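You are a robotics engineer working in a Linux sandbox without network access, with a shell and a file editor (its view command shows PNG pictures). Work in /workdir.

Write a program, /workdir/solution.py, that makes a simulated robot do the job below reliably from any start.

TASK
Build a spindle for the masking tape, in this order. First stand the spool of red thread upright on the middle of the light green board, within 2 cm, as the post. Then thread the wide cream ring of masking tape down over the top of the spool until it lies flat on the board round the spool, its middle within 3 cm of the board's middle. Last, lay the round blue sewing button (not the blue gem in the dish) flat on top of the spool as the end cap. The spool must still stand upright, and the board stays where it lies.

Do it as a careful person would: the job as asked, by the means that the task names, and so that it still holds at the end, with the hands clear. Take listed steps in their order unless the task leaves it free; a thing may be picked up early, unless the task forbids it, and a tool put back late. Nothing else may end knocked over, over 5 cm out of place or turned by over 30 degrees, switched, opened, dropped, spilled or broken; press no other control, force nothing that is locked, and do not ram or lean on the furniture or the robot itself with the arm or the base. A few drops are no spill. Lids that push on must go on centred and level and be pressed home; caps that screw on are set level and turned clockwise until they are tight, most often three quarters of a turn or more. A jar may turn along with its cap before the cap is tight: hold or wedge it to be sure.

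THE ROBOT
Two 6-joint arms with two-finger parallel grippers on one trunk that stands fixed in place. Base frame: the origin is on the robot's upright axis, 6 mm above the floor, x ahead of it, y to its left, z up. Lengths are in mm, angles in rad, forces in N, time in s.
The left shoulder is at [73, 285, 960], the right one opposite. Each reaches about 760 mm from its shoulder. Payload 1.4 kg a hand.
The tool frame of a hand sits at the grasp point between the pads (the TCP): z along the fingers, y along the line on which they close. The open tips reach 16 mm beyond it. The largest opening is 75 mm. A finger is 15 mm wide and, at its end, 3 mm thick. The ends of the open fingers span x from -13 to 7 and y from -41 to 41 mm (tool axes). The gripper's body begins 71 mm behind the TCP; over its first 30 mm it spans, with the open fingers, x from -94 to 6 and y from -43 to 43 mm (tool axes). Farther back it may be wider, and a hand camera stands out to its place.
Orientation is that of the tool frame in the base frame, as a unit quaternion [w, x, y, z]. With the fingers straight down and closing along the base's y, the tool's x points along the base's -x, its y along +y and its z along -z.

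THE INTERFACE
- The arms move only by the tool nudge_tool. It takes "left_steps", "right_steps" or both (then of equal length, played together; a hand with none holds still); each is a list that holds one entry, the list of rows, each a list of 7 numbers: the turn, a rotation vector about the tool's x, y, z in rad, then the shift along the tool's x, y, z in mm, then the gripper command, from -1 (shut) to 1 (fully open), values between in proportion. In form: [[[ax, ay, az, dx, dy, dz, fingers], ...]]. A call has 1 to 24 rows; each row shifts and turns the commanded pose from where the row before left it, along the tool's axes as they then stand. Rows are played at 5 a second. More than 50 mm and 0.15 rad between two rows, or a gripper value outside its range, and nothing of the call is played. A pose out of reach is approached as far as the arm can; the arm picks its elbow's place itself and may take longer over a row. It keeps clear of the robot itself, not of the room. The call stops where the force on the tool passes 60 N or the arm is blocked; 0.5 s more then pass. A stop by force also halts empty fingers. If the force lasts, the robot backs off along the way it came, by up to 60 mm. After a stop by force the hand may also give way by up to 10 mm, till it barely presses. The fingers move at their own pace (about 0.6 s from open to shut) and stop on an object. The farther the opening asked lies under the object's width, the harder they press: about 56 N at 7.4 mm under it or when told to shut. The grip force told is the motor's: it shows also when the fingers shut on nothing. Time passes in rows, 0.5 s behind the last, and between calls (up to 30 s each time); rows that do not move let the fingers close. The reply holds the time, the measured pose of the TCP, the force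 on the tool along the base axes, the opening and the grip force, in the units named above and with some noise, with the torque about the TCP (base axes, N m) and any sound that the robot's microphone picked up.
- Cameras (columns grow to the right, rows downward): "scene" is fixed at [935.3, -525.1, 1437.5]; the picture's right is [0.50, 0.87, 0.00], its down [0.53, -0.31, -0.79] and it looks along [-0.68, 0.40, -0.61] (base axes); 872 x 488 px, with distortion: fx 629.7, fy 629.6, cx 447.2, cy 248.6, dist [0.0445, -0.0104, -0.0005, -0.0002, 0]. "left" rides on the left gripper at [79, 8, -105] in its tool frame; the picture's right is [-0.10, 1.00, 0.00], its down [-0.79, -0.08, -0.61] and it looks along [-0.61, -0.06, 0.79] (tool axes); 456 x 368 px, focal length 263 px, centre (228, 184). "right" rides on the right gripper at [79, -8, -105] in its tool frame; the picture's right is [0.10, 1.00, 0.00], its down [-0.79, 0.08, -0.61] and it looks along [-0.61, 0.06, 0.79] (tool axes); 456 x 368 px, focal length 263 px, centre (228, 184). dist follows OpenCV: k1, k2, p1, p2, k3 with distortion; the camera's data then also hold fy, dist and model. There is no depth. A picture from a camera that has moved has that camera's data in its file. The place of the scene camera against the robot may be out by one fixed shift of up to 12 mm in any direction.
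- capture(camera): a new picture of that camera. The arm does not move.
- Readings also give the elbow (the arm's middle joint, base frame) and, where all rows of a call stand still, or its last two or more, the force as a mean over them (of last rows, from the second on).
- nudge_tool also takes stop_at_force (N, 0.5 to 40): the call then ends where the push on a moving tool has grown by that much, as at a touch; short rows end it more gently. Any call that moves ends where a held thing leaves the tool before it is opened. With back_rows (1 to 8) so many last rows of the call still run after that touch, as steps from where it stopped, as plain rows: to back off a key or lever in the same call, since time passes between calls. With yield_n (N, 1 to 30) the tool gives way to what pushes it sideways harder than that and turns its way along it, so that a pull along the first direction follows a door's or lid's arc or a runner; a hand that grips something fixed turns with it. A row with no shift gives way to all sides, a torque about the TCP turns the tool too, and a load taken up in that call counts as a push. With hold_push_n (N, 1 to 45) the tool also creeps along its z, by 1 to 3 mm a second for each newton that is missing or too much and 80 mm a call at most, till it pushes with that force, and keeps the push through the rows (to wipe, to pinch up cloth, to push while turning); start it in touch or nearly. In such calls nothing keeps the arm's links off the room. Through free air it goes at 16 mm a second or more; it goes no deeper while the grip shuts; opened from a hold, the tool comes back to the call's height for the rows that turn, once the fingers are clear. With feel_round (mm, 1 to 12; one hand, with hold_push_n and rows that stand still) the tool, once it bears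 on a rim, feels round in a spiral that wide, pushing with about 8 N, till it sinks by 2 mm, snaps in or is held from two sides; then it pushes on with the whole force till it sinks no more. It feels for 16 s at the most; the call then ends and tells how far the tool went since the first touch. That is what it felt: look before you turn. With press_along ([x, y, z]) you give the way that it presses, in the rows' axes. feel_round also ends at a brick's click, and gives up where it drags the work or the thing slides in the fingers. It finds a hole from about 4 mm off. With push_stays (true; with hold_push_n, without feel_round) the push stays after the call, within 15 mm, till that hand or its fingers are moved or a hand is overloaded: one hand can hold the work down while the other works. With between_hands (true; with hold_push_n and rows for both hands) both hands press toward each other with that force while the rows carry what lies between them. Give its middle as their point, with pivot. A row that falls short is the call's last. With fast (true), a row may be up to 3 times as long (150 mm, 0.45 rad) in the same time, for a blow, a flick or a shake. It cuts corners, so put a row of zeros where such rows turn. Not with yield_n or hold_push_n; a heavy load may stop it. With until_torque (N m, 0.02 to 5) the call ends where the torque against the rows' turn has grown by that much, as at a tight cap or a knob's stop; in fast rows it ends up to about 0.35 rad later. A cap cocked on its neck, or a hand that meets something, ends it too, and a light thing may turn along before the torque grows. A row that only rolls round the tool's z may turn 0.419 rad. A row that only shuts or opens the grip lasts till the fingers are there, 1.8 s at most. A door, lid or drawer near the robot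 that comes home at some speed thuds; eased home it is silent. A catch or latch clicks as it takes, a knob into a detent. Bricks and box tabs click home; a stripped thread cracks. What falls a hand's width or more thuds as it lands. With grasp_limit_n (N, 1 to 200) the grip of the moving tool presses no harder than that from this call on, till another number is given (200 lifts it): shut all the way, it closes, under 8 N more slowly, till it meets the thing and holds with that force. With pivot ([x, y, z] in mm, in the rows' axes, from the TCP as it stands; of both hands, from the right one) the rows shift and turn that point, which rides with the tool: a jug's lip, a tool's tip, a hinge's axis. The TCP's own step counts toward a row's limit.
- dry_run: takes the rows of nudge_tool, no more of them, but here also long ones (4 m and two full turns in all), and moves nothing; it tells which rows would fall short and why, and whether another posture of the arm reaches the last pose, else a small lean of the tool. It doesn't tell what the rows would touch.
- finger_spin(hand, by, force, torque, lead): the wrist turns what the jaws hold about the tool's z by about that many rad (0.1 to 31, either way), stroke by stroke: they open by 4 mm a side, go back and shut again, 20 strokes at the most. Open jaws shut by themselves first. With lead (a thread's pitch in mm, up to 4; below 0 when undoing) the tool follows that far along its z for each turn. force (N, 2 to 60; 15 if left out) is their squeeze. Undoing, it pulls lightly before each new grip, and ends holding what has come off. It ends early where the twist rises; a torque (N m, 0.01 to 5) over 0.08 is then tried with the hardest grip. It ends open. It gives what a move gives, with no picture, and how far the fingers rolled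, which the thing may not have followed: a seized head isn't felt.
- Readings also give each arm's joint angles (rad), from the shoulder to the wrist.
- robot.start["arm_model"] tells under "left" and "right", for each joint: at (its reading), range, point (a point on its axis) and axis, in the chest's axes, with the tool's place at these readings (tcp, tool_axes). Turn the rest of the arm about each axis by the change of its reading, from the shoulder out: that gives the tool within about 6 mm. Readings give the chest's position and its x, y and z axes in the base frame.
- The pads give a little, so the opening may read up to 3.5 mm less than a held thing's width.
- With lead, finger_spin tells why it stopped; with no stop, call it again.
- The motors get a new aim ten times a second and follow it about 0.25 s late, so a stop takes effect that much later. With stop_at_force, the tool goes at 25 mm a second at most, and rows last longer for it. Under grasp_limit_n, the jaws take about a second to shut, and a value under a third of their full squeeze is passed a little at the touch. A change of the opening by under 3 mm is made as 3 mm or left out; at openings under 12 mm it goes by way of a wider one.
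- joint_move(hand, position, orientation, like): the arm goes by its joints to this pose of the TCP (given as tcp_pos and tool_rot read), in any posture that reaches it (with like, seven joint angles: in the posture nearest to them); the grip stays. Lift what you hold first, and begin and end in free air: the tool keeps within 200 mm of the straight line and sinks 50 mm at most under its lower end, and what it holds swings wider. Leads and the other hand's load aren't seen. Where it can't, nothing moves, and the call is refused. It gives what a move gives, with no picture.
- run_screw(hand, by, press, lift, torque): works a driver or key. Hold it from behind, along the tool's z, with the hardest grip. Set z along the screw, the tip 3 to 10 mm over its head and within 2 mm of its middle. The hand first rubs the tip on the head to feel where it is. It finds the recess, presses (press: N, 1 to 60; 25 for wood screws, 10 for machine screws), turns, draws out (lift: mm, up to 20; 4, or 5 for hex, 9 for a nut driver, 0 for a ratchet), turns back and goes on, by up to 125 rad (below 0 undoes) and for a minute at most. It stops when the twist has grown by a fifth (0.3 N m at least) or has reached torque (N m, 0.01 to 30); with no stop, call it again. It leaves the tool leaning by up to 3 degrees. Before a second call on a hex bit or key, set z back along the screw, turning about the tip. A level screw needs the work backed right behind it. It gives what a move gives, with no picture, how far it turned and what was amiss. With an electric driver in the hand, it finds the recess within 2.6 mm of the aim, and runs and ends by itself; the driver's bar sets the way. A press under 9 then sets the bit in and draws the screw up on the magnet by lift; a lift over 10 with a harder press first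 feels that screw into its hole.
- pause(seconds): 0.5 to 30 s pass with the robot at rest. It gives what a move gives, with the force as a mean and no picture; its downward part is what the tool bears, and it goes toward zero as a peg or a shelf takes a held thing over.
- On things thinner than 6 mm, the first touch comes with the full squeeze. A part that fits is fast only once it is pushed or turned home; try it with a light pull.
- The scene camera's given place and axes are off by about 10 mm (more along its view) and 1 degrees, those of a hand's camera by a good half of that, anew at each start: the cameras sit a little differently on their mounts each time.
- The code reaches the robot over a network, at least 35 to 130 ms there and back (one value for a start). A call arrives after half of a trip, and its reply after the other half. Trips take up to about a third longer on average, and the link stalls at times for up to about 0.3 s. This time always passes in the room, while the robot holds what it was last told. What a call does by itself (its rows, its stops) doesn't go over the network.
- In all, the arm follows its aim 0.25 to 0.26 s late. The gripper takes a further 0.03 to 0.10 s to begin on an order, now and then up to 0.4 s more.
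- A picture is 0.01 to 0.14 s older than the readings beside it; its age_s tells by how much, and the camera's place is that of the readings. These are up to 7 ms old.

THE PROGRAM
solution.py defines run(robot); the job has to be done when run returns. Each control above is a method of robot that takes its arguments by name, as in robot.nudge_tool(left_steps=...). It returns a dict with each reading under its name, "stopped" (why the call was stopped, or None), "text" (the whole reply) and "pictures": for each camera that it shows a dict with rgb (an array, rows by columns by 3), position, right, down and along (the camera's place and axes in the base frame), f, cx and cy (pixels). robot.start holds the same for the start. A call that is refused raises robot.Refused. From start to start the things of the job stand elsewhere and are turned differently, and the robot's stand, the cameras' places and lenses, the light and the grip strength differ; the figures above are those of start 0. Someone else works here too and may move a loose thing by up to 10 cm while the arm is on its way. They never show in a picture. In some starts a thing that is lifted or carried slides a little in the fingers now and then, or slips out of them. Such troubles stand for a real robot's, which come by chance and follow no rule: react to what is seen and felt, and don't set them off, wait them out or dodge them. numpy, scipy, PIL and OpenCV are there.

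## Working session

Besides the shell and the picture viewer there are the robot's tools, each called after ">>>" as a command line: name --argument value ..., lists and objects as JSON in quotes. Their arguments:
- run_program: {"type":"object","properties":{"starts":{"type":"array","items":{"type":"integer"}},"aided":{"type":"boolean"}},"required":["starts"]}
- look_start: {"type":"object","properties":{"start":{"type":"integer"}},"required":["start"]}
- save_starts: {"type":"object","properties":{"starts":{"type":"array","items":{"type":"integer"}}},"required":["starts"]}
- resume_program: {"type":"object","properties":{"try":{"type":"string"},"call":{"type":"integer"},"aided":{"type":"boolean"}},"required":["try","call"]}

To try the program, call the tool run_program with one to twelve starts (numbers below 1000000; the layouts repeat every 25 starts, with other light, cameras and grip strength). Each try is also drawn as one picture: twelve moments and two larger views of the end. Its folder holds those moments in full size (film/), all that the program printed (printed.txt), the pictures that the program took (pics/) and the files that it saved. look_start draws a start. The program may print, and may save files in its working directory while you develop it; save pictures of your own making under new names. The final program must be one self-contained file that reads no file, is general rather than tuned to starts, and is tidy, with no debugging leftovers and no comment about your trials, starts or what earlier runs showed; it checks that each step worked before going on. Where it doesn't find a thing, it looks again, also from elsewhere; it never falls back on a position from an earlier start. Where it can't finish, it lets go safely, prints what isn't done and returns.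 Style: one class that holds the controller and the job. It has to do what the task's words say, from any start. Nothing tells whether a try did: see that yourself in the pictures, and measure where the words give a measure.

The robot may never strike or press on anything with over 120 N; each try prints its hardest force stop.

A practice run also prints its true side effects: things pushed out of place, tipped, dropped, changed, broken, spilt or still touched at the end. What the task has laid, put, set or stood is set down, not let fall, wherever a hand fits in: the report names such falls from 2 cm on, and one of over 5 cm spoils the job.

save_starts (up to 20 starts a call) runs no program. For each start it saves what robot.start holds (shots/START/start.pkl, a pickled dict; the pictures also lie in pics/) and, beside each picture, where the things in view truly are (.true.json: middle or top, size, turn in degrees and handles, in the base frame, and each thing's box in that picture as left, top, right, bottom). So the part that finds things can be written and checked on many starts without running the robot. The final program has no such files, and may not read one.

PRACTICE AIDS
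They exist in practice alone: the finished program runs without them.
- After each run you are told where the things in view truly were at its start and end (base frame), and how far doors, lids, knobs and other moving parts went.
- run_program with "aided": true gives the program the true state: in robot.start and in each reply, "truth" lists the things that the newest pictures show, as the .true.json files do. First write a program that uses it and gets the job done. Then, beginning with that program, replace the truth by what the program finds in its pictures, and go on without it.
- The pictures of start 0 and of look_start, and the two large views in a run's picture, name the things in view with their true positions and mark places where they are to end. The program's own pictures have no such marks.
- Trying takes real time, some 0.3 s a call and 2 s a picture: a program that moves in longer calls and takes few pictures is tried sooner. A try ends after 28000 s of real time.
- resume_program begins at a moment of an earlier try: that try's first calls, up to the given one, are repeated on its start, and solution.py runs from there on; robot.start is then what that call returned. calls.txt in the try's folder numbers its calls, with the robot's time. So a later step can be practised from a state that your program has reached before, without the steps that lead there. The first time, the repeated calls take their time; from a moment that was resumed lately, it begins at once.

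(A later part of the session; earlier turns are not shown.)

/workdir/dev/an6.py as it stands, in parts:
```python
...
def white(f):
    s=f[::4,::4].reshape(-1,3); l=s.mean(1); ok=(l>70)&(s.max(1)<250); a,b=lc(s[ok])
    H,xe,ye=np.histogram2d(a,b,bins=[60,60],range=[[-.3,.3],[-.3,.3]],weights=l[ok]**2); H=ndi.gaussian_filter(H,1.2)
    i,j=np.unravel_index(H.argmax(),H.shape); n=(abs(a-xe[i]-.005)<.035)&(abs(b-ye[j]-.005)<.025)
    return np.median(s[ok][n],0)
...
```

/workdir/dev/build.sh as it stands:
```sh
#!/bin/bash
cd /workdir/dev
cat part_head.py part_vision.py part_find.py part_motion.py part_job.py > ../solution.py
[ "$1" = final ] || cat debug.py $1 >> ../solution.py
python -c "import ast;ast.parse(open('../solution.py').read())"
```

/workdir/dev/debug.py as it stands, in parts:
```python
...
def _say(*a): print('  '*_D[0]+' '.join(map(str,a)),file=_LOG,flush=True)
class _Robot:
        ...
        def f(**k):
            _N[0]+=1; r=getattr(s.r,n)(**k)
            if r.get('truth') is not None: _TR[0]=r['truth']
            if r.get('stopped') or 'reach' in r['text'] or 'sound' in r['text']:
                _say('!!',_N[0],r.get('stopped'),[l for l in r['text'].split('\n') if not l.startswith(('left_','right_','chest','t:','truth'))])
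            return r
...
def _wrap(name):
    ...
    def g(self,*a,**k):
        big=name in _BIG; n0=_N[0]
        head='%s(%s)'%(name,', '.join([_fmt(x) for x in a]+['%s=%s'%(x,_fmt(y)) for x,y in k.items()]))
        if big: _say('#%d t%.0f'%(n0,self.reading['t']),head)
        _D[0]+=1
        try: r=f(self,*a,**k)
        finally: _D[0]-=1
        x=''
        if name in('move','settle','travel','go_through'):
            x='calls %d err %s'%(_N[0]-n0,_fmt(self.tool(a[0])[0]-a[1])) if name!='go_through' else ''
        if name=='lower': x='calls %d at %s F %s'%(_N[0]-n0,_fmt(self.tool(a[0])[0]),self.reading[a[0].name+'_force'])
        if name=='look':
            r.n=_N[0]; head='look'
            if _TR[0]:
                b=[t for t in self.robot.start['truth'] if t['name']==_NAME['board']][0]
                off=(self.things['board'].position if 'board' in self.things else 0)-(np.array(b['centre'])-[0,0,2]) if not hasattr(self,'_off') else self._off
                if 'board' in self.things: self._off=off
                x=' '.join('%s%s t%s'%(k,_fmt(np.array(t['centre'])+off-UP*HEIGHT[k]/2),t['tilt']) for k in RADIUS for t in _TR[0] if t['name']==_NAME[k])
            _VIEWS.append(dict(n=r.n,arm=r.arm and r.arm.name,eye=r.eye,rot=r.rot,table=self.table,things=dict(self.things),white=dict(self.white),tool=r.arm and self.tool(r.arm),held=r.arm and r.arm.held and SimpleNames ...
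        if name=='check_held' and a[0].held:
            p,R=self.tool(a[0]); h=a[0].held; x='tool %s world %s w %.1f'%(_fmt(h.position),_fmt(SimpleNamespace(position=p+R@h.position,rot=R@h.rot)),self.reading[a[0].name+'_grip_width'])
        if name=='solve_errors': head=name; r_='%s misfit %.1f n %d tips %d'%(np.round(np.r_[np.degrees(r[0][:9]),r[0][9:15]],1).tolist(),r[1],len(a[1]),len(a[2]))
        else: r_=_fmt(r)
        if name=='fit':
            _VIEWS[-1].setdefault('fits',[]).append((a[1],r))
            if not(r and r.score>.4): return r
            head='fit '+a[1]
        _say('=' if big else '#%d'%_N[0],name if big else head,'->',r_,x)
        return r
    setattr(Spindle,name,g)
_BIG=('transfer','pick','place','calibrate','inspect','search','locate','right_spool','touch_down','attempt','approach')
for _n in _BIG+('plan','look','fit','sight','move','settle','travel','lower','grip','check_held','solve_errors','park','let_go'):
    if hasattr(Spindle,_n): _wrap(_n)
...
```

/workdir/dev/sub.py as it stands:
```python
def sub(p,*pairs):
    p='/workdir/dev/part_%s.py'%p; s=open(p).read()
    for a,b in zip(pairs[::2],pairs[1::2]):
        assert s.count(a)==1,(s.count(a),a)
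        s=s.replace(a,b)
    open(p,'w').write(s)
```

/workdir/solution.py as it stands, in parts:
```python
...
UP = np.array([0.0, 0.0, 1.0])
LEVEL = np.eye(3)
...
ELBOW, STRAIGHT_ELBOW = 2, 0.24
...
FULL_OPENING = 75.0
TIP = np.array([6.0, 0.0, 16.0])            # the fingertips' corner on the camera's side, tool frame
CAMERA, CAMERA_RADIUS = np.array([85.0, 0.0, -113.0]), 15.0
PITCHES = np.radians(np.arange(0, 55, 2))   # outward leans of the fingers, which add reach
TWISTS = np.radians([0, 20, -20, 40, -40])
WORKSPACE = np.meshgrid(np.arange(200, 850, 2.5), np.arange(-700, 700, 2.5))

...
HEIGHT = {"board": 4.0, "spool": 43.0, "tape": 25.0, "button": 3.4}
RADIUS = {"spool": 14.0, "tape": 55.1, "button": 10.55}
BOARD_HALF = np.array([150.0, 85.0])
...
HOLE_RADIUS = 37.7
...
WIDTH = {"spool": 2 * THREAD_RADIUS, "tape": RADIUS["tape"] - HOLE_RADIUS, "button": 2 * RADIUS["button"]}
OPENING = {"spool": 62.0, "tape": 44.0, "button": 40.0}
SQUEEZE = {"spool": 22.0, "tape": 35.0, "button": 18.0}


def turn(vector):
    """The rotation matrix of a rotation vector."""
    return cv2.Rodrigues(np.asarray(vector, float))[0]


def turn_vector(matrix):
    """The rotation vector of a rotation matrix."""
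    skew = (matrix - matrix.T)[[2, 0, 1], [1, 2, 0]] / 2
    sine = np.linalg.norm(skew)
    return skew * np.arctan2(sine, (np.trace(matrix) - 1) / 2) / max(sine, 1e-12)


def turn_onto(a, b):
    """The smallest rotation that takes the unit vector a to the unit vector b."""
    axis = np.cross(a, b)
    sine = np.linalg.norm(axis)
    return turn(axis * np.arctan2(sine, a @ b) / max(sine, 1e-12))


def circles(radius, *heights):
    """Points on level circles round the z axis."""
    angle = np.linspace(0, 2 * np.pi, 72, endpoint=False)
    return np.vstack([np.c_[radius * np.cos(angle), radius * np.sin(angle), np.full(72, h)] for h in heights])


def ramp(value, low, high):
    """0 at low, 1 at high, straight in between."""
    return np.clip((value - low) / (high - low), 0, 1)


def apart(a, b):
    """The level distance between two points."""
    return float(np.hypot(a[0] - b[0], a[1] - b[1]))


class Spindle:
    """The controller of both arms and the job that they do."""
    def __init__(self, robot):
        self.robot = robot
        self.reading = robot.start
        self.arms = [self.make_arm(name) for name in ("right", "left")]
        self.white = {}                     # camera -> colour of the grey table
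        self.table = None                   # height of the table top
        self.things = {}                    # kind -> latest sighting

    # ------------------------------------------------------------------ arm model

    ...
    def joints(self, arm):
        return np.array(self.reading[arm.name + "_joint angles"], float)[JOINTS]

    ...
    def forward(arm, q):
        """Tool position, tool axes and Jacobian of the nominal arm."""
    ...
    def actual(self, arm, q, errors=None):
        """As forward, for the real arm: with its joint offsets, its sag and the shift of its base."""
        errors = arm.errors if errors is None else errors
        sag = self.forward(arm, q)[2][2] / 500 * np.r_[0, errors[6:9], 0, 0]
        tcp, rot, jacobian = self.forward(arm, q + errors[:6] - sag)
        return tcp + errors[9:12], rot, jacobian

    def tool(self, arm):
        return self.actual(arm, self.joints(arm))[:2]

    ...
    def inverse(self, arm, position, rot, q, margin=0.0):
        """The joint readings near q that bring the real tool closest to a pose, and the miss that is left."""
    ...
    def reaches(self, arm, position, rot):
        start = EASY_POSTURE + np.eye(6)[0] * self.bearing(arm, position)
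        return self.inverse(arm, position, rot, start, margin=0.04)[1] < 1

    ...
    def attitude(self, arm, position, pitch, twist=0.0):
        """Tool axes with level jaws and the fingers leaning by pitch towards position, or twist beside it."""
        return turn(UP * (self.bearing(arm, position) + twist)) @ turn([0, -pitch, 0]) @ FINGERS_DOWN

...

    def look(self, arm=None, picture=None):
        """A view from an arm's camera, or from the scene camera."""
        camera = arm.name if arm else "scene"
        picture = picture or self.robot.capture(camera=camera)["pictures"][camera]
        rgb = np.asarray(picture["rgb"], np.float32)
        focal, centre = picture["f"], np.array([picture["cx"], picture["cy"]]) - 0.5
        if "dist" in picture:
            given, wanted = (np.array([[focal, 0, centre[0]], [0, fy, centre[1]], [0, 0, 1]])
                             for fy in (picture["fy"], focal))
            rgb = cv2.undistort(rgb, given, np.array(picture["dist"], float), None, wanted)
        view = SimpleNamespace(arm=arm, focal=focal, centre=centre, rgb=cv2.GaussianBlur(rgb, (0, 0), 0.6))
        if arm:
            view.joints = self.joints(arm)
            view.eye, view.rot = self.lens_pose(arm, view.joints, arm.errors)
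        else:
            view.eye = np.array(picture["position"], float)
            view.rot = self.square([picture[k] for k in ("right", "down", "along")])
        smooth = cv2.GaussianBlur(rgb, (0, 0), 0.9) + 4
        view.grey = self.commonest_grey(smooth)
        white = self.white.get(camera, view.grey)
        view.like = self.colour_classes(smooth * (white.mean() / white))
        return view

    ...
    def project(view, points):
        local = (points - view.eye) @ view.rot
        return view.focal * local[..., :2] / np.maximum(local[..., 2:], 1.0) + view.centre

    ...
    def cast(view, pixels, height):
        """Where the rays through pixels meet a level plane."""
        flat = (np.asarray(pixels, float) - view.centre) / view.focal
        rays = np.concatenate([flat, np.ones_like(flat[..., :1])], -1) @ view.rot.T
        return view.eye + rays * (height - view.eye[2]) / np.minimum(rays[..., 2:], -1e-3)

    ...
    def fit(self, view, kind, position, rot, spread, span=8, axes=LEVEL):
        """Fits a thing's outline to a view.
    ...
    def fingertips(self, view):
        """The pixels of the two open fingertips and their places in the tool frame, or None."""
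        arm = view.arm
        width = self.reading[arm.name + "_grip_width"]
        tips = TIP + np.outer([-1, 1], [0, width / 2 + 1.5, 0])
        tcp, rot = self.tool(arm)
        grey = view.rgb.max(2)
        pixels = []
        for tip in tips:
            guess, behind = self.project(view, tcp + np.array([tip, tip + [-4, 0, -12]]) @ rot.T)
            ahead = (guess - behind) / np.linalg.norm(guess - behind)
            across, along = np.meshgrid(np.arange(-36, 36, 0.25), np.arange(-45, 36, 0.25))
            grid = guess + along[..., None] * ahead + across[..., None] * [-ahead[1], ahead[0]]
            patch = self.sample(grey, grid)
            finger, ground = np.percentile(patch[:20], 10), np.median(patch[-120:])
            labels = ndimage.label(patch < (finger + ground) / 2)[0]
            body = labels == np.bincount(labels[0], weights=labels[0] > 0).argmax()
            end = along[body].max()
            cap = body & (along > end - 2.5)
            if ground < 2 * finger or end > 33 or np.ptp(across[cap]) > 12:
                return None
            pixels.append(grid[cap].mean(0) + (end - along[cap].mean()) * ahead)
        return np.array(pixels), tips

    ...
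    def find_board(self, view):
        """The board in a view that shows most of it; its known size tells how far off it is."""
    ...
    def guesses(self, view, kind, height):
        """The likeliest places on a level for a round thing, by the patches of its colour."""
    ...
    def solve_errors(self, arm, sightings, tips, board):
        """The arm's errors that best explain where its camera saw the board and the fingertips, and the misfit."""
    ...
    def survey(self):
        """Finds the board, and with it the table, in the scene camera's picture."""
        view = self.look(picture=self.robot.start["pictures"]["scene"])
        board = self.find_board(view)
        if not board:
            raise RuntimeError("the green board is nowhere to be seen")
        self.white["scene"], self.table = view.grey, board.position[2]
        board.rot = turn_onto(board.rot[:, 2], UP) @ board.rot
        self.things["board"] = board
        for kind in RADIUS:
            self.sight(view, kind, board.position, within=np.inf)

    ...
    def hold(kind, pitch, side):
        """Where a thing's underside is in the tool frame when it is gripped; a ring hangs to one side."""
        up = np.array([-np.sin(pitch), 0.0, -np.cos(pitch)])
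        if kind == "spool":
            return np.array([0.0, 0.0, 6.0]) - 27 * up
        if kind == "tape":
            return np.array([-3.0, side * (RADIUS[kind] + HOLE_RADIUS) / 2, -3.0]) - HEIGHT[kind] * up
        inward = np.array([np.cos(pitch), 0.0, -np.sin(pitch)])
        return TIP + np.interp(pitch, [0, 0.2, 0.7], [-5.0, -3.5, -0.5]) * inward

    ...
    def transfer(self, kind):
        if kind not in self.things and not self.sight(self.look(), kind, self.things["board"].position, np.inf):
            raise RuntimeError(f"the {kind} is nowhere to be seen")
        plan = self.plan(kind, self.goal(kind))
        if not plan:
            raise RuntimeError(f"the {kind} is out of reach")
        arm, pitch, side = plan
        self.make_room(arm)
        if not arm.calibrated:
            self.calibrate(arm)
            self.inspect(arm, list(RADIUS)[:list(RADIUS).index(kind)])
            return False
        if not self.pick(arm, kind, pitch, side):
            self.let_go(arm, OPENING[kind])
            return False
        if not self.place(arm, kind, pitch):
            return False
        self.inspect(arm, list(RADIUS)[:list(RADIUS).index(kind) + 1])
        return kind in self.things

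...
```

View /tmp/m.png

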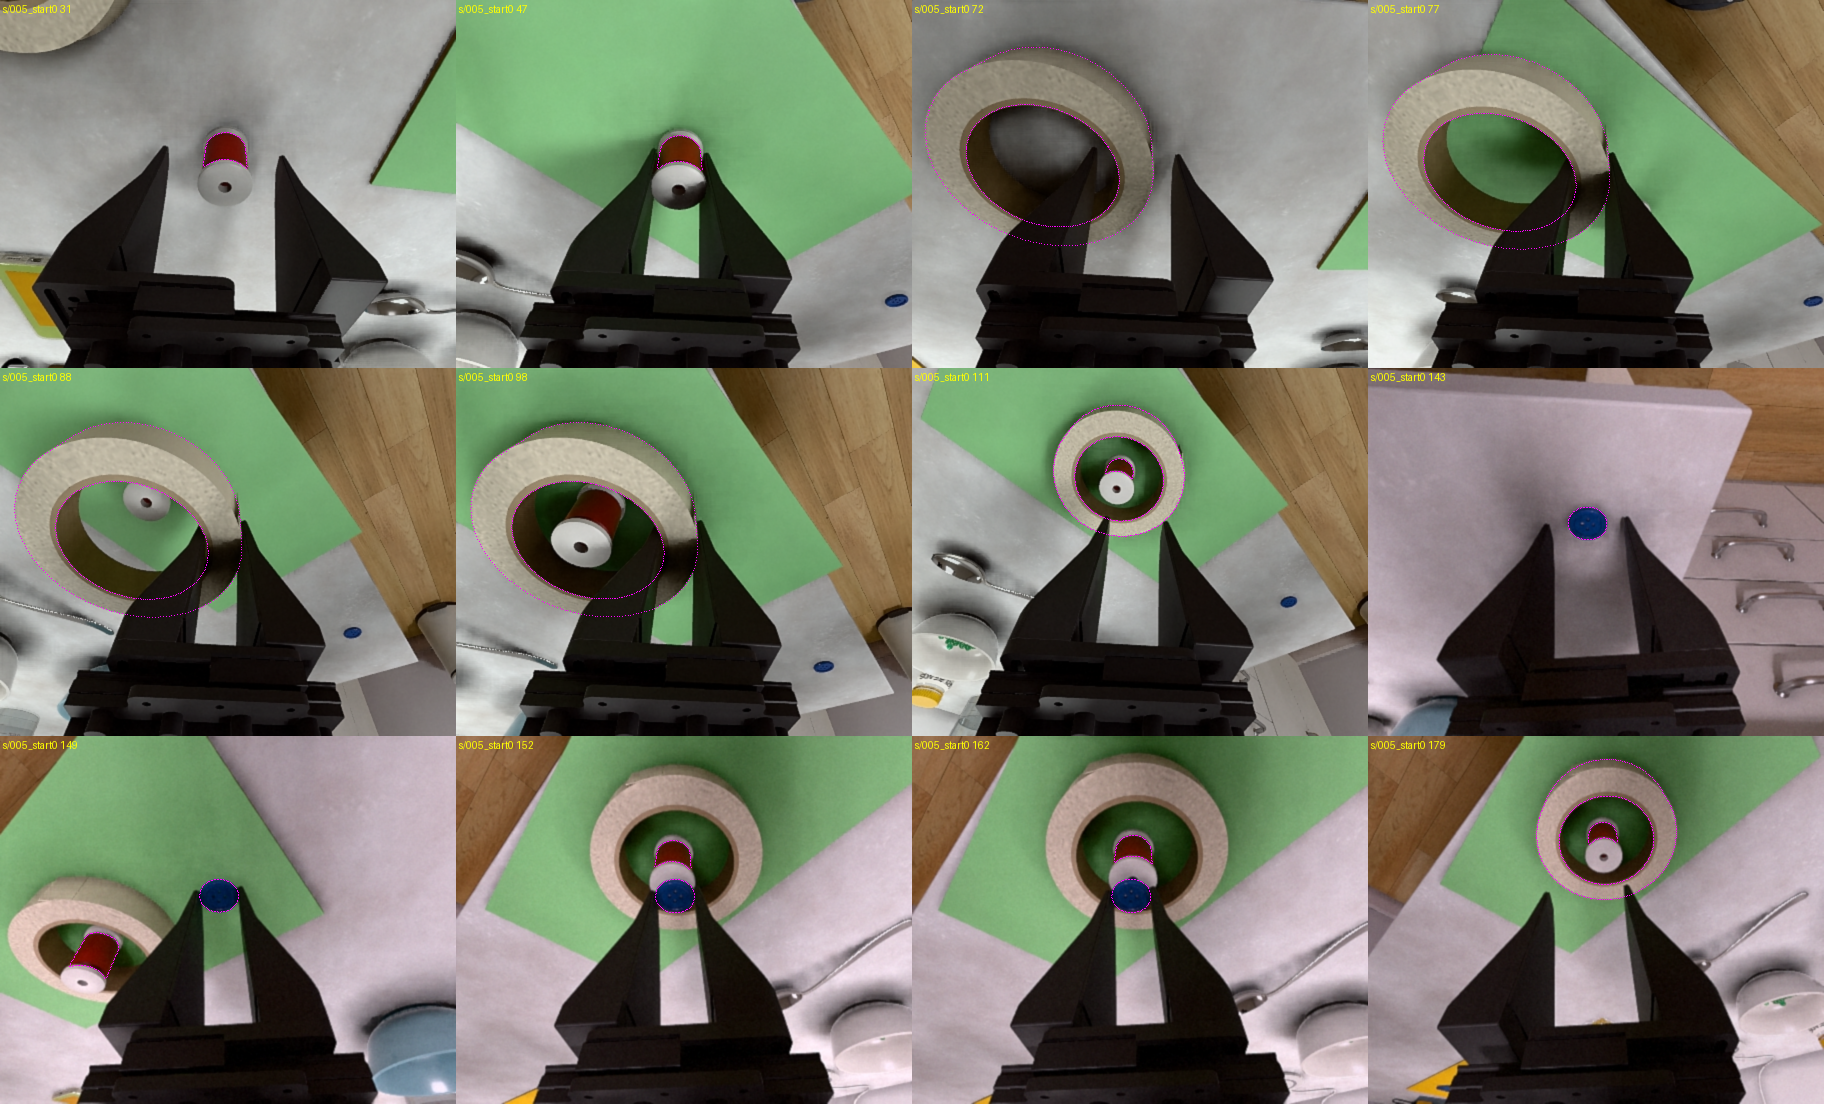

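```bash
cd /workdir; cat > dev/part_motion.py <<'E'
    # ------------------------------------------------------------------ motion

    def width(self, arm):
        return self.reading[arm.name + "_grip_width"]

    def send(self, arm, rows, **options):
        """Plays rows of steps. Raises InterruptedError if the arm is stopped or loses what it holds."""
        for first in range(0, len(rows), 24):
            steps = [[[*map(float, row), float(arm.fingers)] for row in rows[first:first + 24]]]
            self.reading = self.robot.nudge_tool(**{arm.name + "_steps": steps}, **options)
            cut_short = self.reading["stopped"] or "out of reach" in self.reading["text"]
            if cut_short:
                arm.command = self.joints(arm)
            if arm.held and self.width(arm) < WIDTH[arm.held.kind] - 7:
                kind, arm.held = arm.held.kind, None
                raise InterruptedError(f"the {kind} slipped out of the fingers")
            if cut_short:
                raise InterruptedError(f"the {arm.name} arm was stopped: {self.reading['stopped'] or 'out of reach'}")

    def command(self, arm, aims):
        """Takes the arm's command through these joint angles."""
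        position, rot, _ = self.forward(arm, arm.command)
        rows = []
        for q in aims:
            arm.command = np.clip(q, arm.low - 0.03, arm.high + 0.02)
            aim, axes, _ = self.forward(arm, arm.command)
            shift, spin = aim - position, turn_vector(rot.T @ axes)
            count = int(max(np.linalg.norm(shift) / 48, np.linalg.norm(spin) / 0.14)) + 1
            rows += [np.r_[spin, shift @ rot @ turn(spin * k / count)] / count for k in range(count)]
            position, rot = aim, axes
        self.send(arm, rows + [np.zeros(6)])

    def nudge(self, arm, shift, spin=(0, 0, 0)):
        """Changes the command by a small shift and turn along the base axes."""
        jacobian = self.actual(arm, self.joints(arm))[2]
        self.command(arm, [arm.command + np.clip(np.linalg.solve(jacobian, np.r_[shift, spin]), -0.08, 0.08)])

    def follow(self, arm, poses):
        """Takes the real tool through poses. Each joint is aimed ahead by the lag it has shown so far."""
        path = [self.joints(arm)]
        for position, rot in poses:
            path.append(self.inverse(arm, position, rot, path[-1])[0])
        lag, aims = arm.command - path[0], []
        for q, step in zip(path[1:], np.diff(path, axis=0)):
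            lag = lag + np.clip(np.where(step > 0, *arm.lags) - lag, -abs(step), abs(step))
            aims.append(q + lag)
        self.command(arm, aims)
        if len(poses) >= 5:
            run, lag = path[-1] - path[-5], np.clip(arm.command - self.joints(arm), -0.03, 0.03)
            arm.lags += 0.4 * (lag - arm.lags) * [run > 0.02, run < -0.02]

    def way_to(self, arm, position, rot, pace):
        """Poses from the tool's to the given one, round the arm's own axis, at most pace apart."""
        start, start_rot = self.tool(arm)
        base, first, last = arm.points[0], self.bearing(arm, start), self.bearing(arm, position)
        back = turn(UP * (first - last))
        shift, spin = base + back @ (position - base) - start, turn_vector(start_rot.T @ back @ rot)
        length = np.linalg.norm(shift) + abs(last - first) * apart(start, base) + 200 * np.linalg.norm(spin)
        poses = []
        for share in np.linspace(0, 1, int(length / pace) + 2)[1:]:
            swing = turn(UP * share * (last - first))
            poses.append((base + swing @ (start + share * shift - base), swing @ start_rot @ turn(share * spin)))
        return poses

    def settle(self, arm, position, rot, tolerance):
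        """Corrects the command until the tool rests within tolerance of the pose; tells whether it does."""
        position, rot, _ = self.actual(arm, self.inverse(arm, position, rot, self.joints(arm))[0])
        for tried in range(12):
            tcp, axes = self.tool(arm)
            miss = np.linalg.norm(position - tcp)
            if miss < tolerance * (1 + tried / 15):
                return True
            self.nudge(arm, (position - tcp) * np.clip(0.7 * miss, 1.3, 4) / miss, 0.3 * turn_vector(rot @ axes.T))
        return False

    def move(self, arm, position, rot, tolerance=None, pace=8.0):
        """A short, slow, direct move; tells whether it ends within tolerance."""
        self.follow(arm, self.way_to(arm, position, rot, pace))
        return tolerance is None or self.settle(arm, position, rot, tolerance)

    def headroom(self, arm, position, rot, opening, margin=12.0, ignore=None):
        """How far the fingers, the camera and what is held stay above the known things on the table."""
        fingers = [[x, side * (opening / 2 + thickness), z] for side in (-1, 1)
                   for x, thickness, z in ((6, 2, 16), (-4, 2, 16), (7, 8, -10), (7, 14, -35))]
        points = np.r_[position + np.array(fingers) @ rot.T, [position + rot @ CAMERA - CAMERA_RADIUS * UP]]
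        if arm.held:
            rim = arm.held.position + circles(RADIUS[arm.held.kind], 0) @ arm.held.rot.T
            points = np.r_[points, position + rim @ rot.T]
        room = np.inf
        for kind in RADIUS.keys() & self.things.keys() - {ignore}:
            thing = self.things[kind]
            over = np.hypot(*(points - thing.position)[:, :2].T) < RADIUS[kind] + margin
            room = min([room, *(points[over, 2] - thing.position[2] - HEIGHT[kind])])
        return room

    def travel(self, arm, position, rot, clearance=30.0, pace=30.0):
        """A longer move, which rises over the known things on its way."""
        poses = self.way_to(arm, position, rot, pace / 3)
        rises = np.array([max(0.0, clearance - self.headroom(arm, *pose, self.width(arm))) for pose in poses])
        steps = np.arange(len(poses))
        rises = np.max(rises - abs(steps[:, None] - steps) * pace / 4, 1) * ramp(steps[-1] - steps, 0, 3)
        self.follow(arm, [(p + rise * UP, r) for (p, r), rise in zip(poses, rises)][::-3][::-1])

    def lower(self, arm, gap):
        """Goes down through a gap until the tool is held up; the soft arm then presses with a few newtons."""
        position, rot = self.tool(arm)
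        self.move(arm, position - (gap + 2) * UP, rot, pace=max(4, gap / 4))
        heights = [np.inf, self.tool(arm)[0][2]]
        while heights[-1] > position[2] - gap - 12 and len(heights) < 12:
            self.nudge(arm, -3 * UP)
            heights.append(self.tool(arm)[0][2])
            if heights[-3] - heights[-1] < 1.5:
                return
        raise InterruptedError("nothing was there to touch")

    def set_opening(self, arm, opening):
        arm.fingers = 2 * opening / FULL_OPENING - 1
        self.send(arm, np.zeros((2, 6)))

    def grip(self, arm, force):
        arm.fingers = -1.0
        self.send(arm, np.zeros((7, 6)), grasp_limit_n=force)
        return self.width(arm)

    def rise(self, arm, height):
        """Draws the tool up and back to this height over the table, if it is lower."""
        position, rot = self.tool(arm)
        lack = self.table + height - position[2]
        if lack > 5:
            self.move(arm, position + lack * (UP - rot[:, 2] * [1, 1, 0] / 2), rot, pace=15)

    def park(self, arm, outward=0.0):
        """Draws the arm back, out of the other's way and clear of the things."""
        bearing = outward * np.sign(arm.points[0][1])
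        position = arm.points[0] + arm.errors[9:12] + turn(UP * bearing) @ [240.0, 0.0, 55.0]
        if np.linalg.norm(self.tool(arm)[0] - position) > 30:
            self.rise(arm, 110)
            self.travel(arm, position, self.attitude(arm, position, 0.05), pace=40)

    def view_from(self, arm, target, distance, twist=0.0, lean=0.0):
        """Brings the hand's camera to a distance from target, as steeply as it can plus lean, and looks."""
        def pose(pitch):
            rot = self.attitude(arm, target, min(pitch, PITCHES[-1]), twist)
            position = target - rot @ (arm.lens + distance * BEST_VIEW)
            return np.r_[position[:2], max(position[2], self.table + 90)], rot

        for other in self.arms:
            if other is not arm:
                self.park(other)
        self.rise(arm, 90)
        steepest = next((pitch for pitch in PITCHES if self.reaches(arm, *pose(pitch))), PITCHES[-1])
        self.travel(arm, *pose(steepest + lean), pace=40)
        return self.look(arm)

E
cat > dev/part_job.py <<'E'
    # ------------------------------------------------------------------ knowing where things are

    def floor(self, position):
        """The point on the board or the table under a position."""
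        board = self.things["board"]
        on_board = np.all(abs((position - board.position) @ board.rot)[:2] < BOARD_HALF)
        return np.r_[position[:2], self.table + HEIGHT["board"] * on_board]

    def sight(self, view, kind, near=None, within=40.0):
        """Looks for a thing, anywhere or near a place, and notes where it is."""
        if near is None:
            places = [self.floor(place) for place in self.guesses(view, kind, self.table)]
        else:
            places = [near] + [place if apart(place, near) < 25 else self.floor(place)
                               for place in self.guesses(view, kind, near[2]) if apart(place, near) < within]
        refuted = [] if view.arm else self.refuted[kind]
        fits = [self.fit(view, kind, place, LEVEL, np.array([30, 30, 2.5, 0, 0, 0])) for place in places
                if min(apart(place, arm.points[0]) for arm in self.arms) < FARTHEST
                and all(apart(place, wrong) > 25 for wrong in refuted)]
        fits = [seen for seen in fits if seen and seen.score > 0.6 and seen.share > 0.4]
        if not fits:
            return None
        self.things[kind] = max(fits, key=lambda seen: seen.share)
        return self.things[kind]

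    def scene_views(self):
        """The scene camera's view as it is, and then with the arms drawn back to two places."""
        yield self.look()
        for outward in (0.0, 0.9):
            for arm in self.arms:
                self.park(arm, outward)
            yield self.look()

    def survey(self):
        """Finds the board, and with it the table, and notes the other things that the same view shows."""
        for view in self.scene_views():
            board = self.find_board(view)
            if board:
                break
        else:
            raise RuntimeError("the green board is nowhere to be seen")
        if self.table is None:
            self.white["scene"], self.table = view.grey, board.position[2]
        board.position = self.cast(view, self.project(view, board.position), self.table)
        board.rot = turn_onto(board.rot[:, 2], UP) @ board.rot
        self.things["board"] = board
        for kind in RADIUS.keys() - self.things.keys():
            self.sight(view, kind)

    def search(self, kind):
        """Looks for a thing with the scene camera, and then over the table with the hand cameras."""
        if any(self.sight(view, kind) for view in self.scene_views()):
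            return
        middle = self.floor(self.things["board"].position)
        for arm in self.arms:
            self.calibrate(arm)
            inward = -np.sign(arm.points[0][1])
            targets = [middle] + [self.floor(arm.points[0] + turn(UP * inward * bearing) @ [radius, 0, 0])
                                  for radius, bearings in ((470, (0.5, 0.05, -0.4)), (650, (-0.3, 0.1, 0.5)))
                                  for bearing in bearings]
            if any(self.sight(self.view_from(arm, target, 300), kind) for target in targets):
                return
        raise RuntimeError(f"the {kind} is nowhere to be seen")

    def calibrate(self, arm):
        """Learns the arm's errors from views of the board, unless they are known."""
        for _ in range(3):
            if arm.calibrated:
                return
            board, sightings, tips, misfit = self.things["board"], [], [], np.inf
            self.set_opening(arm, FULL_OPENING)
            for distance, twist, lean in CALIBRATION_VIEWS:
                view = self.view_from(arm, board.position, distance, twist, lean)
                self.white.setdefault(arm.name, view.grey)
                seen = self.fit(view, "board", board.position, board.rot, np.repeat([40, 0.1], 3), span=48)
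                tips += filter(None, [self.fingertips(view)])
                if seen and seen.score > 0.7 and seen.share > 0.3:
                    sightings.append((view, seen))
                    arm.errors, misfit = self.solve_errors(arm, sightings, tips, board)
            arm.calibrated = len(sightings) >= 3 and len(tips) > 0 and misfit < 100
            if not arm.calibrated:
                arm.errors = np.zeros_like(arm.errors)
                self.park(arm)
                self.survey()
            arm.low[ELBOW] = STRAIGHT_ELBOW + 0.15 + max(-0.05, -arm.errors[ELBOW])
        if not arm.calibrated:
            raise RuntimeError(f"the {arm.name} hand's camera does not find the board")

    def board_stays(self, view):
        """Whether a hand camera's view shows the board where it is thought to lie."""
        board = self.things["board"]
        seen = self.fit(view, "board", board.position, board.rot, np.array([10, 10, 3, 0.02, 0.02, 0.05]), span=24)
        return bool(seen and seen.score > 0.5 and apart(seen.position, board.position) < 9)

    def inspect(self, arm, kinds):
        """Looks at the board's middle, if need be from several sides, and notes which of the things are there."""
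        for kind in kinds:
            self.things.pop(kind, None)
        for twist in (0.0, 0.6, -0.6):
            view = self.view_from(arm, self.goal("spool") + 20 * UP, 230, twist, lean=0.1)
            if twist == 0 and not self.board_stays(view):
                self.park(arm)
                self.survey()
            for kind in kinds:
                if kind not in self.things and (kind == "spool" or "spool" in self.things):
                    self.sight(view, kind, self.goal(kind))
                if kind not in self.things:
                    self.sight(view, kind, self.goal("spool"), within=130)
            if all(kind in self.things for kind in kinds):
                return

    # ------------------------------------------------------------------ picking and placing

    @staticmethod
    def hold(kind, pitch, side):
        """Where a thing's underside is in the tool frame when it is gripped; a ring hangs to one side."""
        up = np.array([-np.sin(pitch), 0.0, -np.cos(pitch)])
        if kind == "spool":
            return np.array([0.0, 0.0, 6.0]) - 27 * up
        if kind == "tape":
            return np.array([-3.0, side * (RADIUS[kind] + HOLE_RADIUS) / 2, -3.0]) - HEIGHT[kind] * up
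        inward = np.array([np.cos(pitch), 0.0, -np.sin(pitch)])
        return TIP + np.interp(pitch, [0, 0.2, 0.7], [-5.0, -3.5, -0.5]) * inward

    def stance(self, arm, kind, place, pitch, side):
        """A tool pose, in reach and with room for the hand, that holds a thing at place; or None."""
        hold = self.hold(kind, pitch, side)
        for twist in TWISTS:
            rot = self.attitude(arm, place - self.attitude(arm, place, pitch, twist) @ hold, pitch, twist)
            position = place - rot @ hold
            if ((position + rot @ CAMERA)[2] - CAMERA_RADIUS < place[2] + 8
                    or not all(self.reaches(arm, position + height * UP, rot) for height in (0, 20))):
                return None
            if self.headroom(arm, position, rot, LETTING_GO[kind], margin=2, ignore=kind) > -1:
                return position, rot
        return None

    def plan(self, kind, place, goal):
        """The arm, the least pitch and the side that serve to take a thing from place to goal; or None."""
        for pitch in PITCHES:
            for arm in self.arms:
                side = np.sign(self.bearing(arm, place) - self.bearing(arm, goal)) or 1.0
                if all(self.stance(arm, kind, end, pitch, side) for end in (place, goal)):
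                    return arm, pitch, side
        return None

    def sight_again(self, arm, kind, allowed):
        """Looks at a thing with the hand's camera. Raises InterruptedError if it has gone or been moved."""
        expected = self.things.pop(kind).position
        seen = self.sight(self.look(arm), kind, expected, within=140)
        if not seen:
            self.refuted[kind].append(expected)
        if not seen or apart(seen.position, expected) > allowed:
            raise InterruptedError(f"the {kind} is not where it was")
        return seen.position

    def pick(self, arm, kind, pitch, side):
        """Closes in on a thing, looking at it on the way and last of all between the fingers, and lifts it."""
        place, hold = self.things[kind].position, self.hold(kind, pitch, side)
        self.rise(arm, 90)
        self.set_opening(arm, OPENING[kind])
        for back, allowed in ((120, 50), (50, 12)):
            stance = self.stance(arm, kind, place, pitch, side)
            if not stance:
                raise InterruptedError(f"the {kind} needs another grip")
            position, rot = stance
            self.travel(arm, position - back * rot[:, 2], rot, clearance=10, pace=30 if back > 50 else 12)
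            place = self.sight_again(arm, kind, allowed)
        gap = 6.0 if kind == "button" else 0.0
        self.move(arm, place - rot @ hold - 30 * rot[:, 2] + gap * UP, rot, tolerance=4)
        for _ in range(4):
            self.move(arm, place - rot @ hold + gap * UP, rot, tolerance=2)
            if gap:
                self.lower(arm, gap)
            position, axes = self.tool(arm)
            if gap:
                self.things[kind].position[2] = (position + axes @ hold)[2]
            place = self.sight_again(arm, kind, 12)
            off = (place - position - axes @ hold) * [1, 1, not gap]
            if abs(off @ axes[:, 1]) < 5 and np.linalg.norm(off @ axes[:, ::2]) < (2.2 if gap else 4):
                break
        if not -6 < self.grip(arm, SQUEEZE[kind]) - WIDTH[kind] < 8:
            raise InterruptedError(f"the fingers missed the {kind}")
        inside = (self.things.pop(kind).position - position) @ axes
        arm.held = SimpleNamespace(kind=kind, position=np.r_[inside[0], hold[1], inside[2]], rot=axes.T,
                                   pitch=pitch, side=side, origin=place)
        threaded = "spool" in self.things and apart(self.things["spool"].position, place) < HOLE_RADIUS
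        self.move(arm, position + (HEIGHT["spool"] + 12 if threaded else CARRY) * UP, axes)
        self.check_held(arm)

    def check_held(self, arm):
        """Sees how the thing sits in the fingers now, and returns the view."""
        view, held = self.look(arm), arm.held
        position, rot = self.tool(arm)
        seen = self.fit(view, held.kind, position + rot @ held.position, rot @ held.rot, PLAY[held.kind], 16, rot)
        if seen and seen.score > 0.5:
            held.position, held.rot = (seen.position - position) @ rot, rot.T @ seen.rot
        return view

    def carrying(self, arm, place):
        """The tool pose that has the held thing level, with its underside at place."""
        held = arm.held
        rot = self.attitude(arm, place - self.attitude(arm, place, held.pitch) @ held.position, held.pitch)
        levelling = turn_vector(turn_onto(rot @ held.rot[:, 2], UP))
        rot = turn(np.clip(levelling, -0.12, 0.12)) @ rot
        return place - rot @ held.position, rot

    def carry(self, arm, place):
        self.travel(arm, *self.carrying(arm, place), clearance=10, pace=18)
        return self.check_held(arm)

    def set_down(self, arm, place):
        """Lowers the held thing straight down until it bears on place, and lets go."""
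        self.move(arm, *self.carrying(arm, place + 9 * UP), tolerance=3)
        self.check_held(arm)
        self.settle(arm, *self.carrying(arm, place + 9 * UP), tolerance=3)
        self.lower(arm, 9)
        self.nudge(arm, 6 * UP)
        self.let_go(arm, place)

    def let_go(self, arm, place):
        kind, arm.held = arm.held.kind, None
        self.things[kind] = SimpleNamespace(position=place, rot=LEVEL)
        self.set_opening(arm, LETTING_GO[kind])
        position, rot = self.tool(arm)
        self.move(arm, position - 45 * rot[:, 2] + 8 * UP, rot)

    def put_aside(self, arm, place):
        self.carry(arm, place + CARRY * UP)
        self.set_down(arm, place)

    def stand_spool(self, arm):
        if not self.board_stays(self.carry(arm, self.goal("spool") + (CARRY - 4) * UP)):
            board = self.things["board"].position
            self.carry(arm, arm.held.origin + CARRY * UP)
            raise InterruptedError("the board is not where it was")
        self.set_down(arm, self.goal("spool"))

    def thread_tape(self, arm):
        spool, base = self.things["spool"].position, arm.points[0]
        beside = base + turn(UP * arm.held.side * 115 / apart(spool, base)) @ (spool - base)
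        view = self.carry(arm, beside + (CARRY - 4) * UP)
        if not self.sight(view, "spool", spool, within=12):
            del self.things["spool"]
            raise InterruptedError("the spool is not where it was")
        # Off centre, the ring leaves more room for the finger inside it.
        place = self.goal("tape") - 5 * arm.held.side * self.tool(arm)[1][:, 1] * [1, 1, 0]
        self.carry(arm, place + (HEIGHT["spool"] + 10) * UP)
        self.settle(arm, *self.carrying(arm, place + (HEIGHT["spool"] + 8) * UP), tolerance=4)
        self.set_down(arm, place)

    def lay_button(self, arm):
        view = self.carry(arm, self.goal("button") + 12 * UP)
        for gap in (6.0, 1.5, 1.5, 1.5, 1.5, None):
            if not self.sight(view, "spool", self.things["spool"].position, within=12):
                del self.things["spool"]
                raise InterruptedError("the spool is not where it was")
            position, rot = self.tool(arm)
            off = position + rot @ arm.held.position - self.goal("button")
            if np.hypot(*off[:2]) < 3.5 and off[2] < 3.5:
                break
            if gap is None:
                raise InterruptedError("the button does not come to rest over the spool")
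            self.move(arm, *self.carrying(arm, self.goal("button") + gap * UP), tolerance=1.6, pace=4)
            view = self.check_held(arm)
        self.let_go(arm, self.goal("button"))

    # ------------------------------------------------------------------ the job

    def goal(self, kind):
        if kind == "spool":
            return self.floor(self.things["board"].position)
        spool = self.things["spool"].position
        return spool + HEIGHT["spool"] * UP if kind == "button" else spool

    def in_place(self, kind):
        if kind not in self.things or "spool" not in self.things:
            return False
        position, goal = self.things[kind].position, self.goal(kind)
        return apart(position, goal) < ALLOWED[kind] and abs(position[2] - goal[2]) < 10

    def spare_places(self, kind):
        """Free places on the board's ends where a thing can wait."""
        board = self.things["board"]
        offsets = [(93, 0)] if kind == "tape" else [(115, 45), (115, -45)]
        places = [self.floor(board.position + board.rot @ [end * x, y, 0]) for end in (-1, 1) for x, y in offsets]
        return [place for place in places
                if all(apart(place, self.things[other].position) > RADIUS[kind] + RADIUS[other] + 5
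                       for other in RADIUS.keys() & self.things.keys() - {kind})]

    def transfer(self, kind, aside=False):
        """One attempt to bring a thing to its goal, or aside; by way of the other arm if neither reaches both."""
        if kind not in self.things:
            self.search(kind)
        place = self.things[kind].position
        plan, spare = None if aside else self.plan(kind, place, self.goal(kind)), None
        for option in self.spare_places(kind):
            if not plan and (aside or self.plan(kind, option, self.goal(kind))):
                plan, spare = self.plan(kind, place, option), option
        if not plan:
            raise RuntimeError(f"the {kind} is out of reach")
        arm, pitch, side = plan
        placed = [other for other in RADIUS if other != kind and self.in_place(other)]
        if not arm.calibrated:
            self.calibrate(arm)
            if placed:
                self.inspect(arm, placed)
            return
        for other in self.arms:
            if other is not arm:
                self.park(other)
        self.pick(arm, kind, pitch, side)
        if spare is not None:
            self.put_aside(arm, spare)
            return
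        {"spool": self.stand_spool, "tape": self.thread_tape, "button": self.lay_button}[kind](arm)
        self.inspect(arm, placed + [kind])

    def free_hands(self):
        """Puts back what a hand still holds, and draws empty fingers away from the table."""
        for arm in self.arms:
            if arm.held:
                self.put_aside(arm, arm.held.origin)
            elif self.tool(arm)[0][2] < self.table + 100:
                self.set_opening(arm, max(self.width(arm) + 6, 30) if self.width(arm) < 68 else FULL_OPENING)
                self.rise(arm, 110)

    def run(self):
        trouble = None
        try:
            for _ in range(ATTEMPTS):
                try:
                    self.free_hands() if self.table else self.survey()
                    kind = next((kind for kind in RADIUS if not self.in_place(kind)), None)
                    if not kind:
                        break
                    self.transfer(kind)
                except InterruptedError as setback:
                    print("Trying again:", setback)
        except RuntimeError as error:
            trouble = error
        for arm in self.arms:
            self.park(arm)
        missing = [kind for kind in RADIUS if not self.in_place(kind)]
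        print(f"Not done: {', '.join(missing)} ({trouble or 'too many attempts'})" if missing else "The spindle is built.")


def run(robot):
    Spindle(robot).run()
E
python - <<'E'
exec(open('dev/sub.py').read())
sub('head','''SQUEEZE = {"spool": 22.0, "tape": 35.0, "button": 18.0}
''','''LETTING_GO = {"spool": 55.0, "tape": 30.0, "button": 40.0}
SQUEEZE = {"spool": 22.0, "tape": 35.0, "button": 18.0}
PLAY = {"spool": np.array([4, 1, 4, 0.03, 0.15, 0.03]),     # how it may shift and turn in the fingers, tool axes
        "tape": np.array([6, 2, 6, 0.1, 0.15, 0.1]),
        "button": np.array([2, 1, 1.5, 0.05, 0.2, 0.05])}

# The job.
ALLOWED = {"spool": 14.0, "tape": 16.0, "button": 9.0}     # how far from its goal a thing counts as placed
CARRY = 30.0                                # height of a carried thing over the table
ATTEMPTS = 24
''','''WORKSPACE =''','''FARTHEST = 750.0                            # from an arm's own axis
BEST_VIEW = np.array([-0.38, 0.0, 0.92])    # from the camera, past the fingertips, tool axes
CALIBRATION_VIEWS = [(380, 0, 0.1), (310, 0.5, 0), (350, -0.45, 0.25), (300, 0, 0.4), (250, 0, 0)]  # see view_from
WORKSPACE =''','''        self.things = {}                    # kind -> latest sighting
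''','''        self.things = {}                    # kind -> latest sighting
        self.refuted = {kind: [] for kind in RADIUS}    # places where a closer look found no such thing
''')
sub('vision','self.reading[arm.name + "_grip_width"]','self.width(arm)','''    def look(self, arm=None, picture=None):''','''    def look(self, arm=None, picture=None):''')
s=open('dev/debug.py').read()
s=s.replace("'right_spool','touch_down','attempt','approach')","'stand_spool','thread_tape','lay_button','put_aside','free_hands','stand_up')").replace("'park','let_go')","'let_go','board_stays')").replace("if name=='check_held' and","if name=='check_held' and")
s=s.replace("        try: r=f(self,*a,**k)\n","        try: r=f(self,*a,**k)\n        except Exception as e:\n            if not hasattr(e,'said'): e.said=1; _say('XX #%d'%_N[0],name,repr(e))\n            raise\n")
s=s.replace("""            if not(r and r.score>.4): return r
""","""            if a[1] in RADIUS and a[4][3]==0 and (not r or r.score>.6 or r.score<.35): return r
""").replace("if 'board' in self.things: self._off=off","if 'board' in self.things: self._off=off")
s=s.replace("        _say('=' if big","        if big and r is None or name=='settle' and _D[0]>3 or name=='let_go': return r\n        _say('=' if big")
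open('dev/debug.py','w').write(s)
E
dev/build.sh; python -m pyflakes solution.py 2>/dev/null | head
```

```text
(no output)
```

>>> run_program --starts '[0,1,3,4,6,9]' --aided true

```text
start 0: the program ran to its end; ended at 147 s after 106 calls; force stops 0; side effects: none; picture: runs/008_start0/film.png
truly, at the start (base frame, mm): thread spool middle [489.0, -284.0, 795.0], turned -103.0 degrees; small green backdrop board middle [415.0, -32.0, 776.0], turned 91.0 degrees; masking tape middle [388.0, -383.0, 786.0], turned -162.0 degrees; button middle [399.0, 258.0, 776.0], turned -50.0 degrees; spoon middle [635.0, -27.0, 783.0], turned -86.0 degrees
truly, at the end (base frame, mm): thread spool middle [418.0, -32.0, 799.0], turned -68.0 degrees; small green backdrop board middle [415.0, -32.0, 776.0], turned 91.0 degrees; masking tape middle [416.0, -29.0, 790.0], turned -110.0 degrees; button middle [417.0, -31.0, 823.0], turned -88.0 degrees; water bead pouch middle [708.0, -320.0, 780.0]; orange tape liner middle [688.0, -434.0, 784.0], its own corners [[636.0, -408.0, 784.0], [636.0, -460.0, 784.0], [741.0, -459.0, 784.0], [740.0, -407.0, 784.0]], 100% lying open
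truly, parts that move: kitchen scale tare button slides from 0 (shut) to 2 (open) mm: -0 at the start, -0 to -0 on the way, -0 at the end
The spindle is built.
calls 106 real 173

start 1: the program ran to its end; ended at 158 s after 120 calls; force stops 0; side effects: none; picture: runs/008_start1/film.png
truly, at the start (base frame, mm): thread spool middle [601.0, -379.0, 798.0], turned -166.0 degrees; small green backdrop board middle [491.0, -23.0, 779.0], turned -93.0 degrees; masking tape middle [435.0, -271.0, 789.0], turned -38.0 degrees; button middle [531.0, 270.0, 778.0], turned -13.0 degrees
truly, at the end (base frame, mm): thread spool middle [493.0, -15.0, 802.0], turned -124.0 degrees; small green backdrop board middle [491.0, -23.0, 779.0], turned -93.0 degrees; masking tape middle [495.0, -16.0, 793.0], turned -12.0 degrees; button middle [494.0, -15.0, 825.0], turned -45.0 degrees
truly, parts that move: rubber roll turns from 0 (shut) to 360 (open) degrees: 0 at the start, 0 to 0 on the way, 0 at the end; kitchen scale tare button slides from 0 (shut) to 2 (open) mm: -0 at the start, -0 to -0 on the way, -0 at the end
Trying again: the spool needs another grip
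The spindle is built.
calls 120 real 190

start 3: the program ran to its end; ended at 200 s after 148 calls; force stops 0; side effects: button tipped; picture: runs/008_start3/film.png
truly, at the start (base frame, mm): thread spool middle [669.0, -220.0, 804.0], turned 30.0 degrees; small green backdrop board middle [582.0, 36.0, 784.0], turned -121.0 degrees; masking tape middle [551.0, -293.0, 795.0], turned 41.0 degrees; button middle [517.0, 297.0, 784.0], turned 70.0 degrees
truly, at the end (base frame, mm): thread spool middle [595.0, 41.0, 808.0], turned 57.0 degrees; small green backdrop board middle [582.0, 35.0, 784.0], turned -121.0 degrees; masking tape middle [586.0, 44.0, 799.0], turned 75.0 degrees; button middle [559.0, 51.0, 797.0], turned 60.0 degrees
truly, parts that move: rubber roll turns from 0 (shut) to 360 (open) degrees: 0 at the start, 0 to 0 on the way, 0 at the end; kitchen scale tare button slides from 0 (shut) to 2 (open) mm: -0 at the start, -0 to -0 on the way, -0 at the end
Not done: button (the button is out of reach)
calls 148 real 252

start 4: the program ran to its end; ended at 150 s after 114 calls; force stops 0; side effects: none; picture: runs/008_start4/film.png
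truly, at the start (base frame, mm): thread spool middle [705.0, -81.0, 792.0], turned 138.0 degrees; small green backdrop board middle [450.0, 51.0, 773.0], turned 125.0 degrees; masking tape middle [529.0, -316.0, 783.0], turned 89.0 degrees; button middle [384.0, 384.0, 773.0], turned 158.0 degrees; spoon middle [658.0, 70.0, 780.0], turned -76.0 degrees; soaking bowl middle [705.0, 246.0, 800.0], turned -84.0 degrees
truly, at the end (base frame, mm): thread spool middle [460.0, 51.0, 796.0], turned 168.0 degrees; small green backdrop board middle [450.0, 51.0, 773.0], turned 125.0 degrees; masking tape middle [459.0, 56.0, 787.0], turned 133.0 degrees; button middle [461.0, 50.0, 820.0], turned 110.0 degrees; soaking bowl middle [705.0, 246.0, 800.0], turned -84.0 degrees
truly, parts that move: rubber roll turns from 0 (shut) to 360 (open) degrees: 0 at the start, 0 to 0 on the way, 0 at the end; kitchen scale tare button slides from 0 (shut) to 2 (open) mm: -0 at the start, -0 to -0 on the way, -0 at the end
The spindle is built.
calls 114 real 186

start 6: the program ran to its end; ended at 291 s after 194 calls; force stops 0; side effects: thread red tipped; picture: runs/008_start6/film.png
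truly, at the start (base frame, mm): thread spool middle [722.0, -231.0, 804.0], turned 46.0 degrees; small green backdrop board middle [597.0, 115.0, 785.0], turned -105.0 degrees; masking tape middle [601.0, -281.0, 795.0], turned -166.0 degrees; button middle [618.0, 353.0, 785.0], turned -150.0 degrees
truly, at the end (base frame, mm): thread spool middle [586.0, 106.0, 801.0], turned 48.0 degrees; small green backdrop board middle [597.0, 115.0, 785.0], turned -105.0 degrees; masking tape middle [618.0, -281.0, 795.0], turned -162.0 degrees; button middle [618.0, 353.0, 785.0], turned -150.0 degrees
truly, parts that move: rubber roll turns from 0 (shut) to 360 (open) degrees: 0 at the start, 0 to 0 on the way, 0 at the end; kitchen scale tare button slides from 0 (shut) to 2 (open) mm: -0 at the start, -0 to -0 on the way, -0 at the end
Trying again: the right arm was stopped: stopped in row 2 (right hand): the arm was blocked (hand on something outside); the commanded pose is now the measured one
Trying again: the spool is not where it was
Trying again: the spool is not where it was
Trying again: the spool is not where it was
Not done: spool, tape, button (the spool is nowhere to be seen)
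calls 194 real 327

start 9: the program ran to its end; ended at 544 s after 470 calls; force stops 0; side effects: none; picture: runs/008_start9/film.png
truly, at the start (base frame, mm): thread spool middle [653.0, -268.0, 803.0], turned 5.0 degrees; small green backdrop board middle [567.0, 23.0, 784.0], turned -107.0 degrees; masking tape middle [517.0, -294.0, 794.0], turned -69.0 degrees; button middle [674.0, 244.0, 783.0], turned 136.0 degrees
truly, at the end (base frame, mm): thread spool middle [571.0, 23.0, 807.0], turned 35.0 degrees; small green backdrop board middle [567.0, 23.0, 784.0], turned -107.0 degrees; masking tape middle [568.0, 30.0, 798.0], turned -37.0 degrees; button middle [710.0, 241.0, 783.0], turned 113.0 degrees
truly, parts that move: kitchen scale tare button slides from 0 (shut) to 2 (open) mm: -0 at the start, -0 to -0 on the way, -0 at the end
Trying again: the fingers missed the button
Trying again: the button needs another grip
Trying again: the fingers missed the button
Trying again: the button needs another grip
Trying again: the fingers missed the button
Trying again: the button needs another grip
Trying again: the fingers missed the button
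Trying again: the button needs another grip
Trying again: the fingers missed the button
Trying again: the button needs another grip
Trying again: the fingers missed the button
Trying again: the button needs another grip
Trying again: the fingers missed the button
Trying again: the button needs another grip
Trying again: the fingers missed the button
Trying again: the button needs another grip
Trying again: the fingers missed the button
Trying again: the button needs another grip
Trying again: the fingers missed the button
Trying again: the button needs another grip
Not done: button (too many attempts)
calls 470 real 497
```

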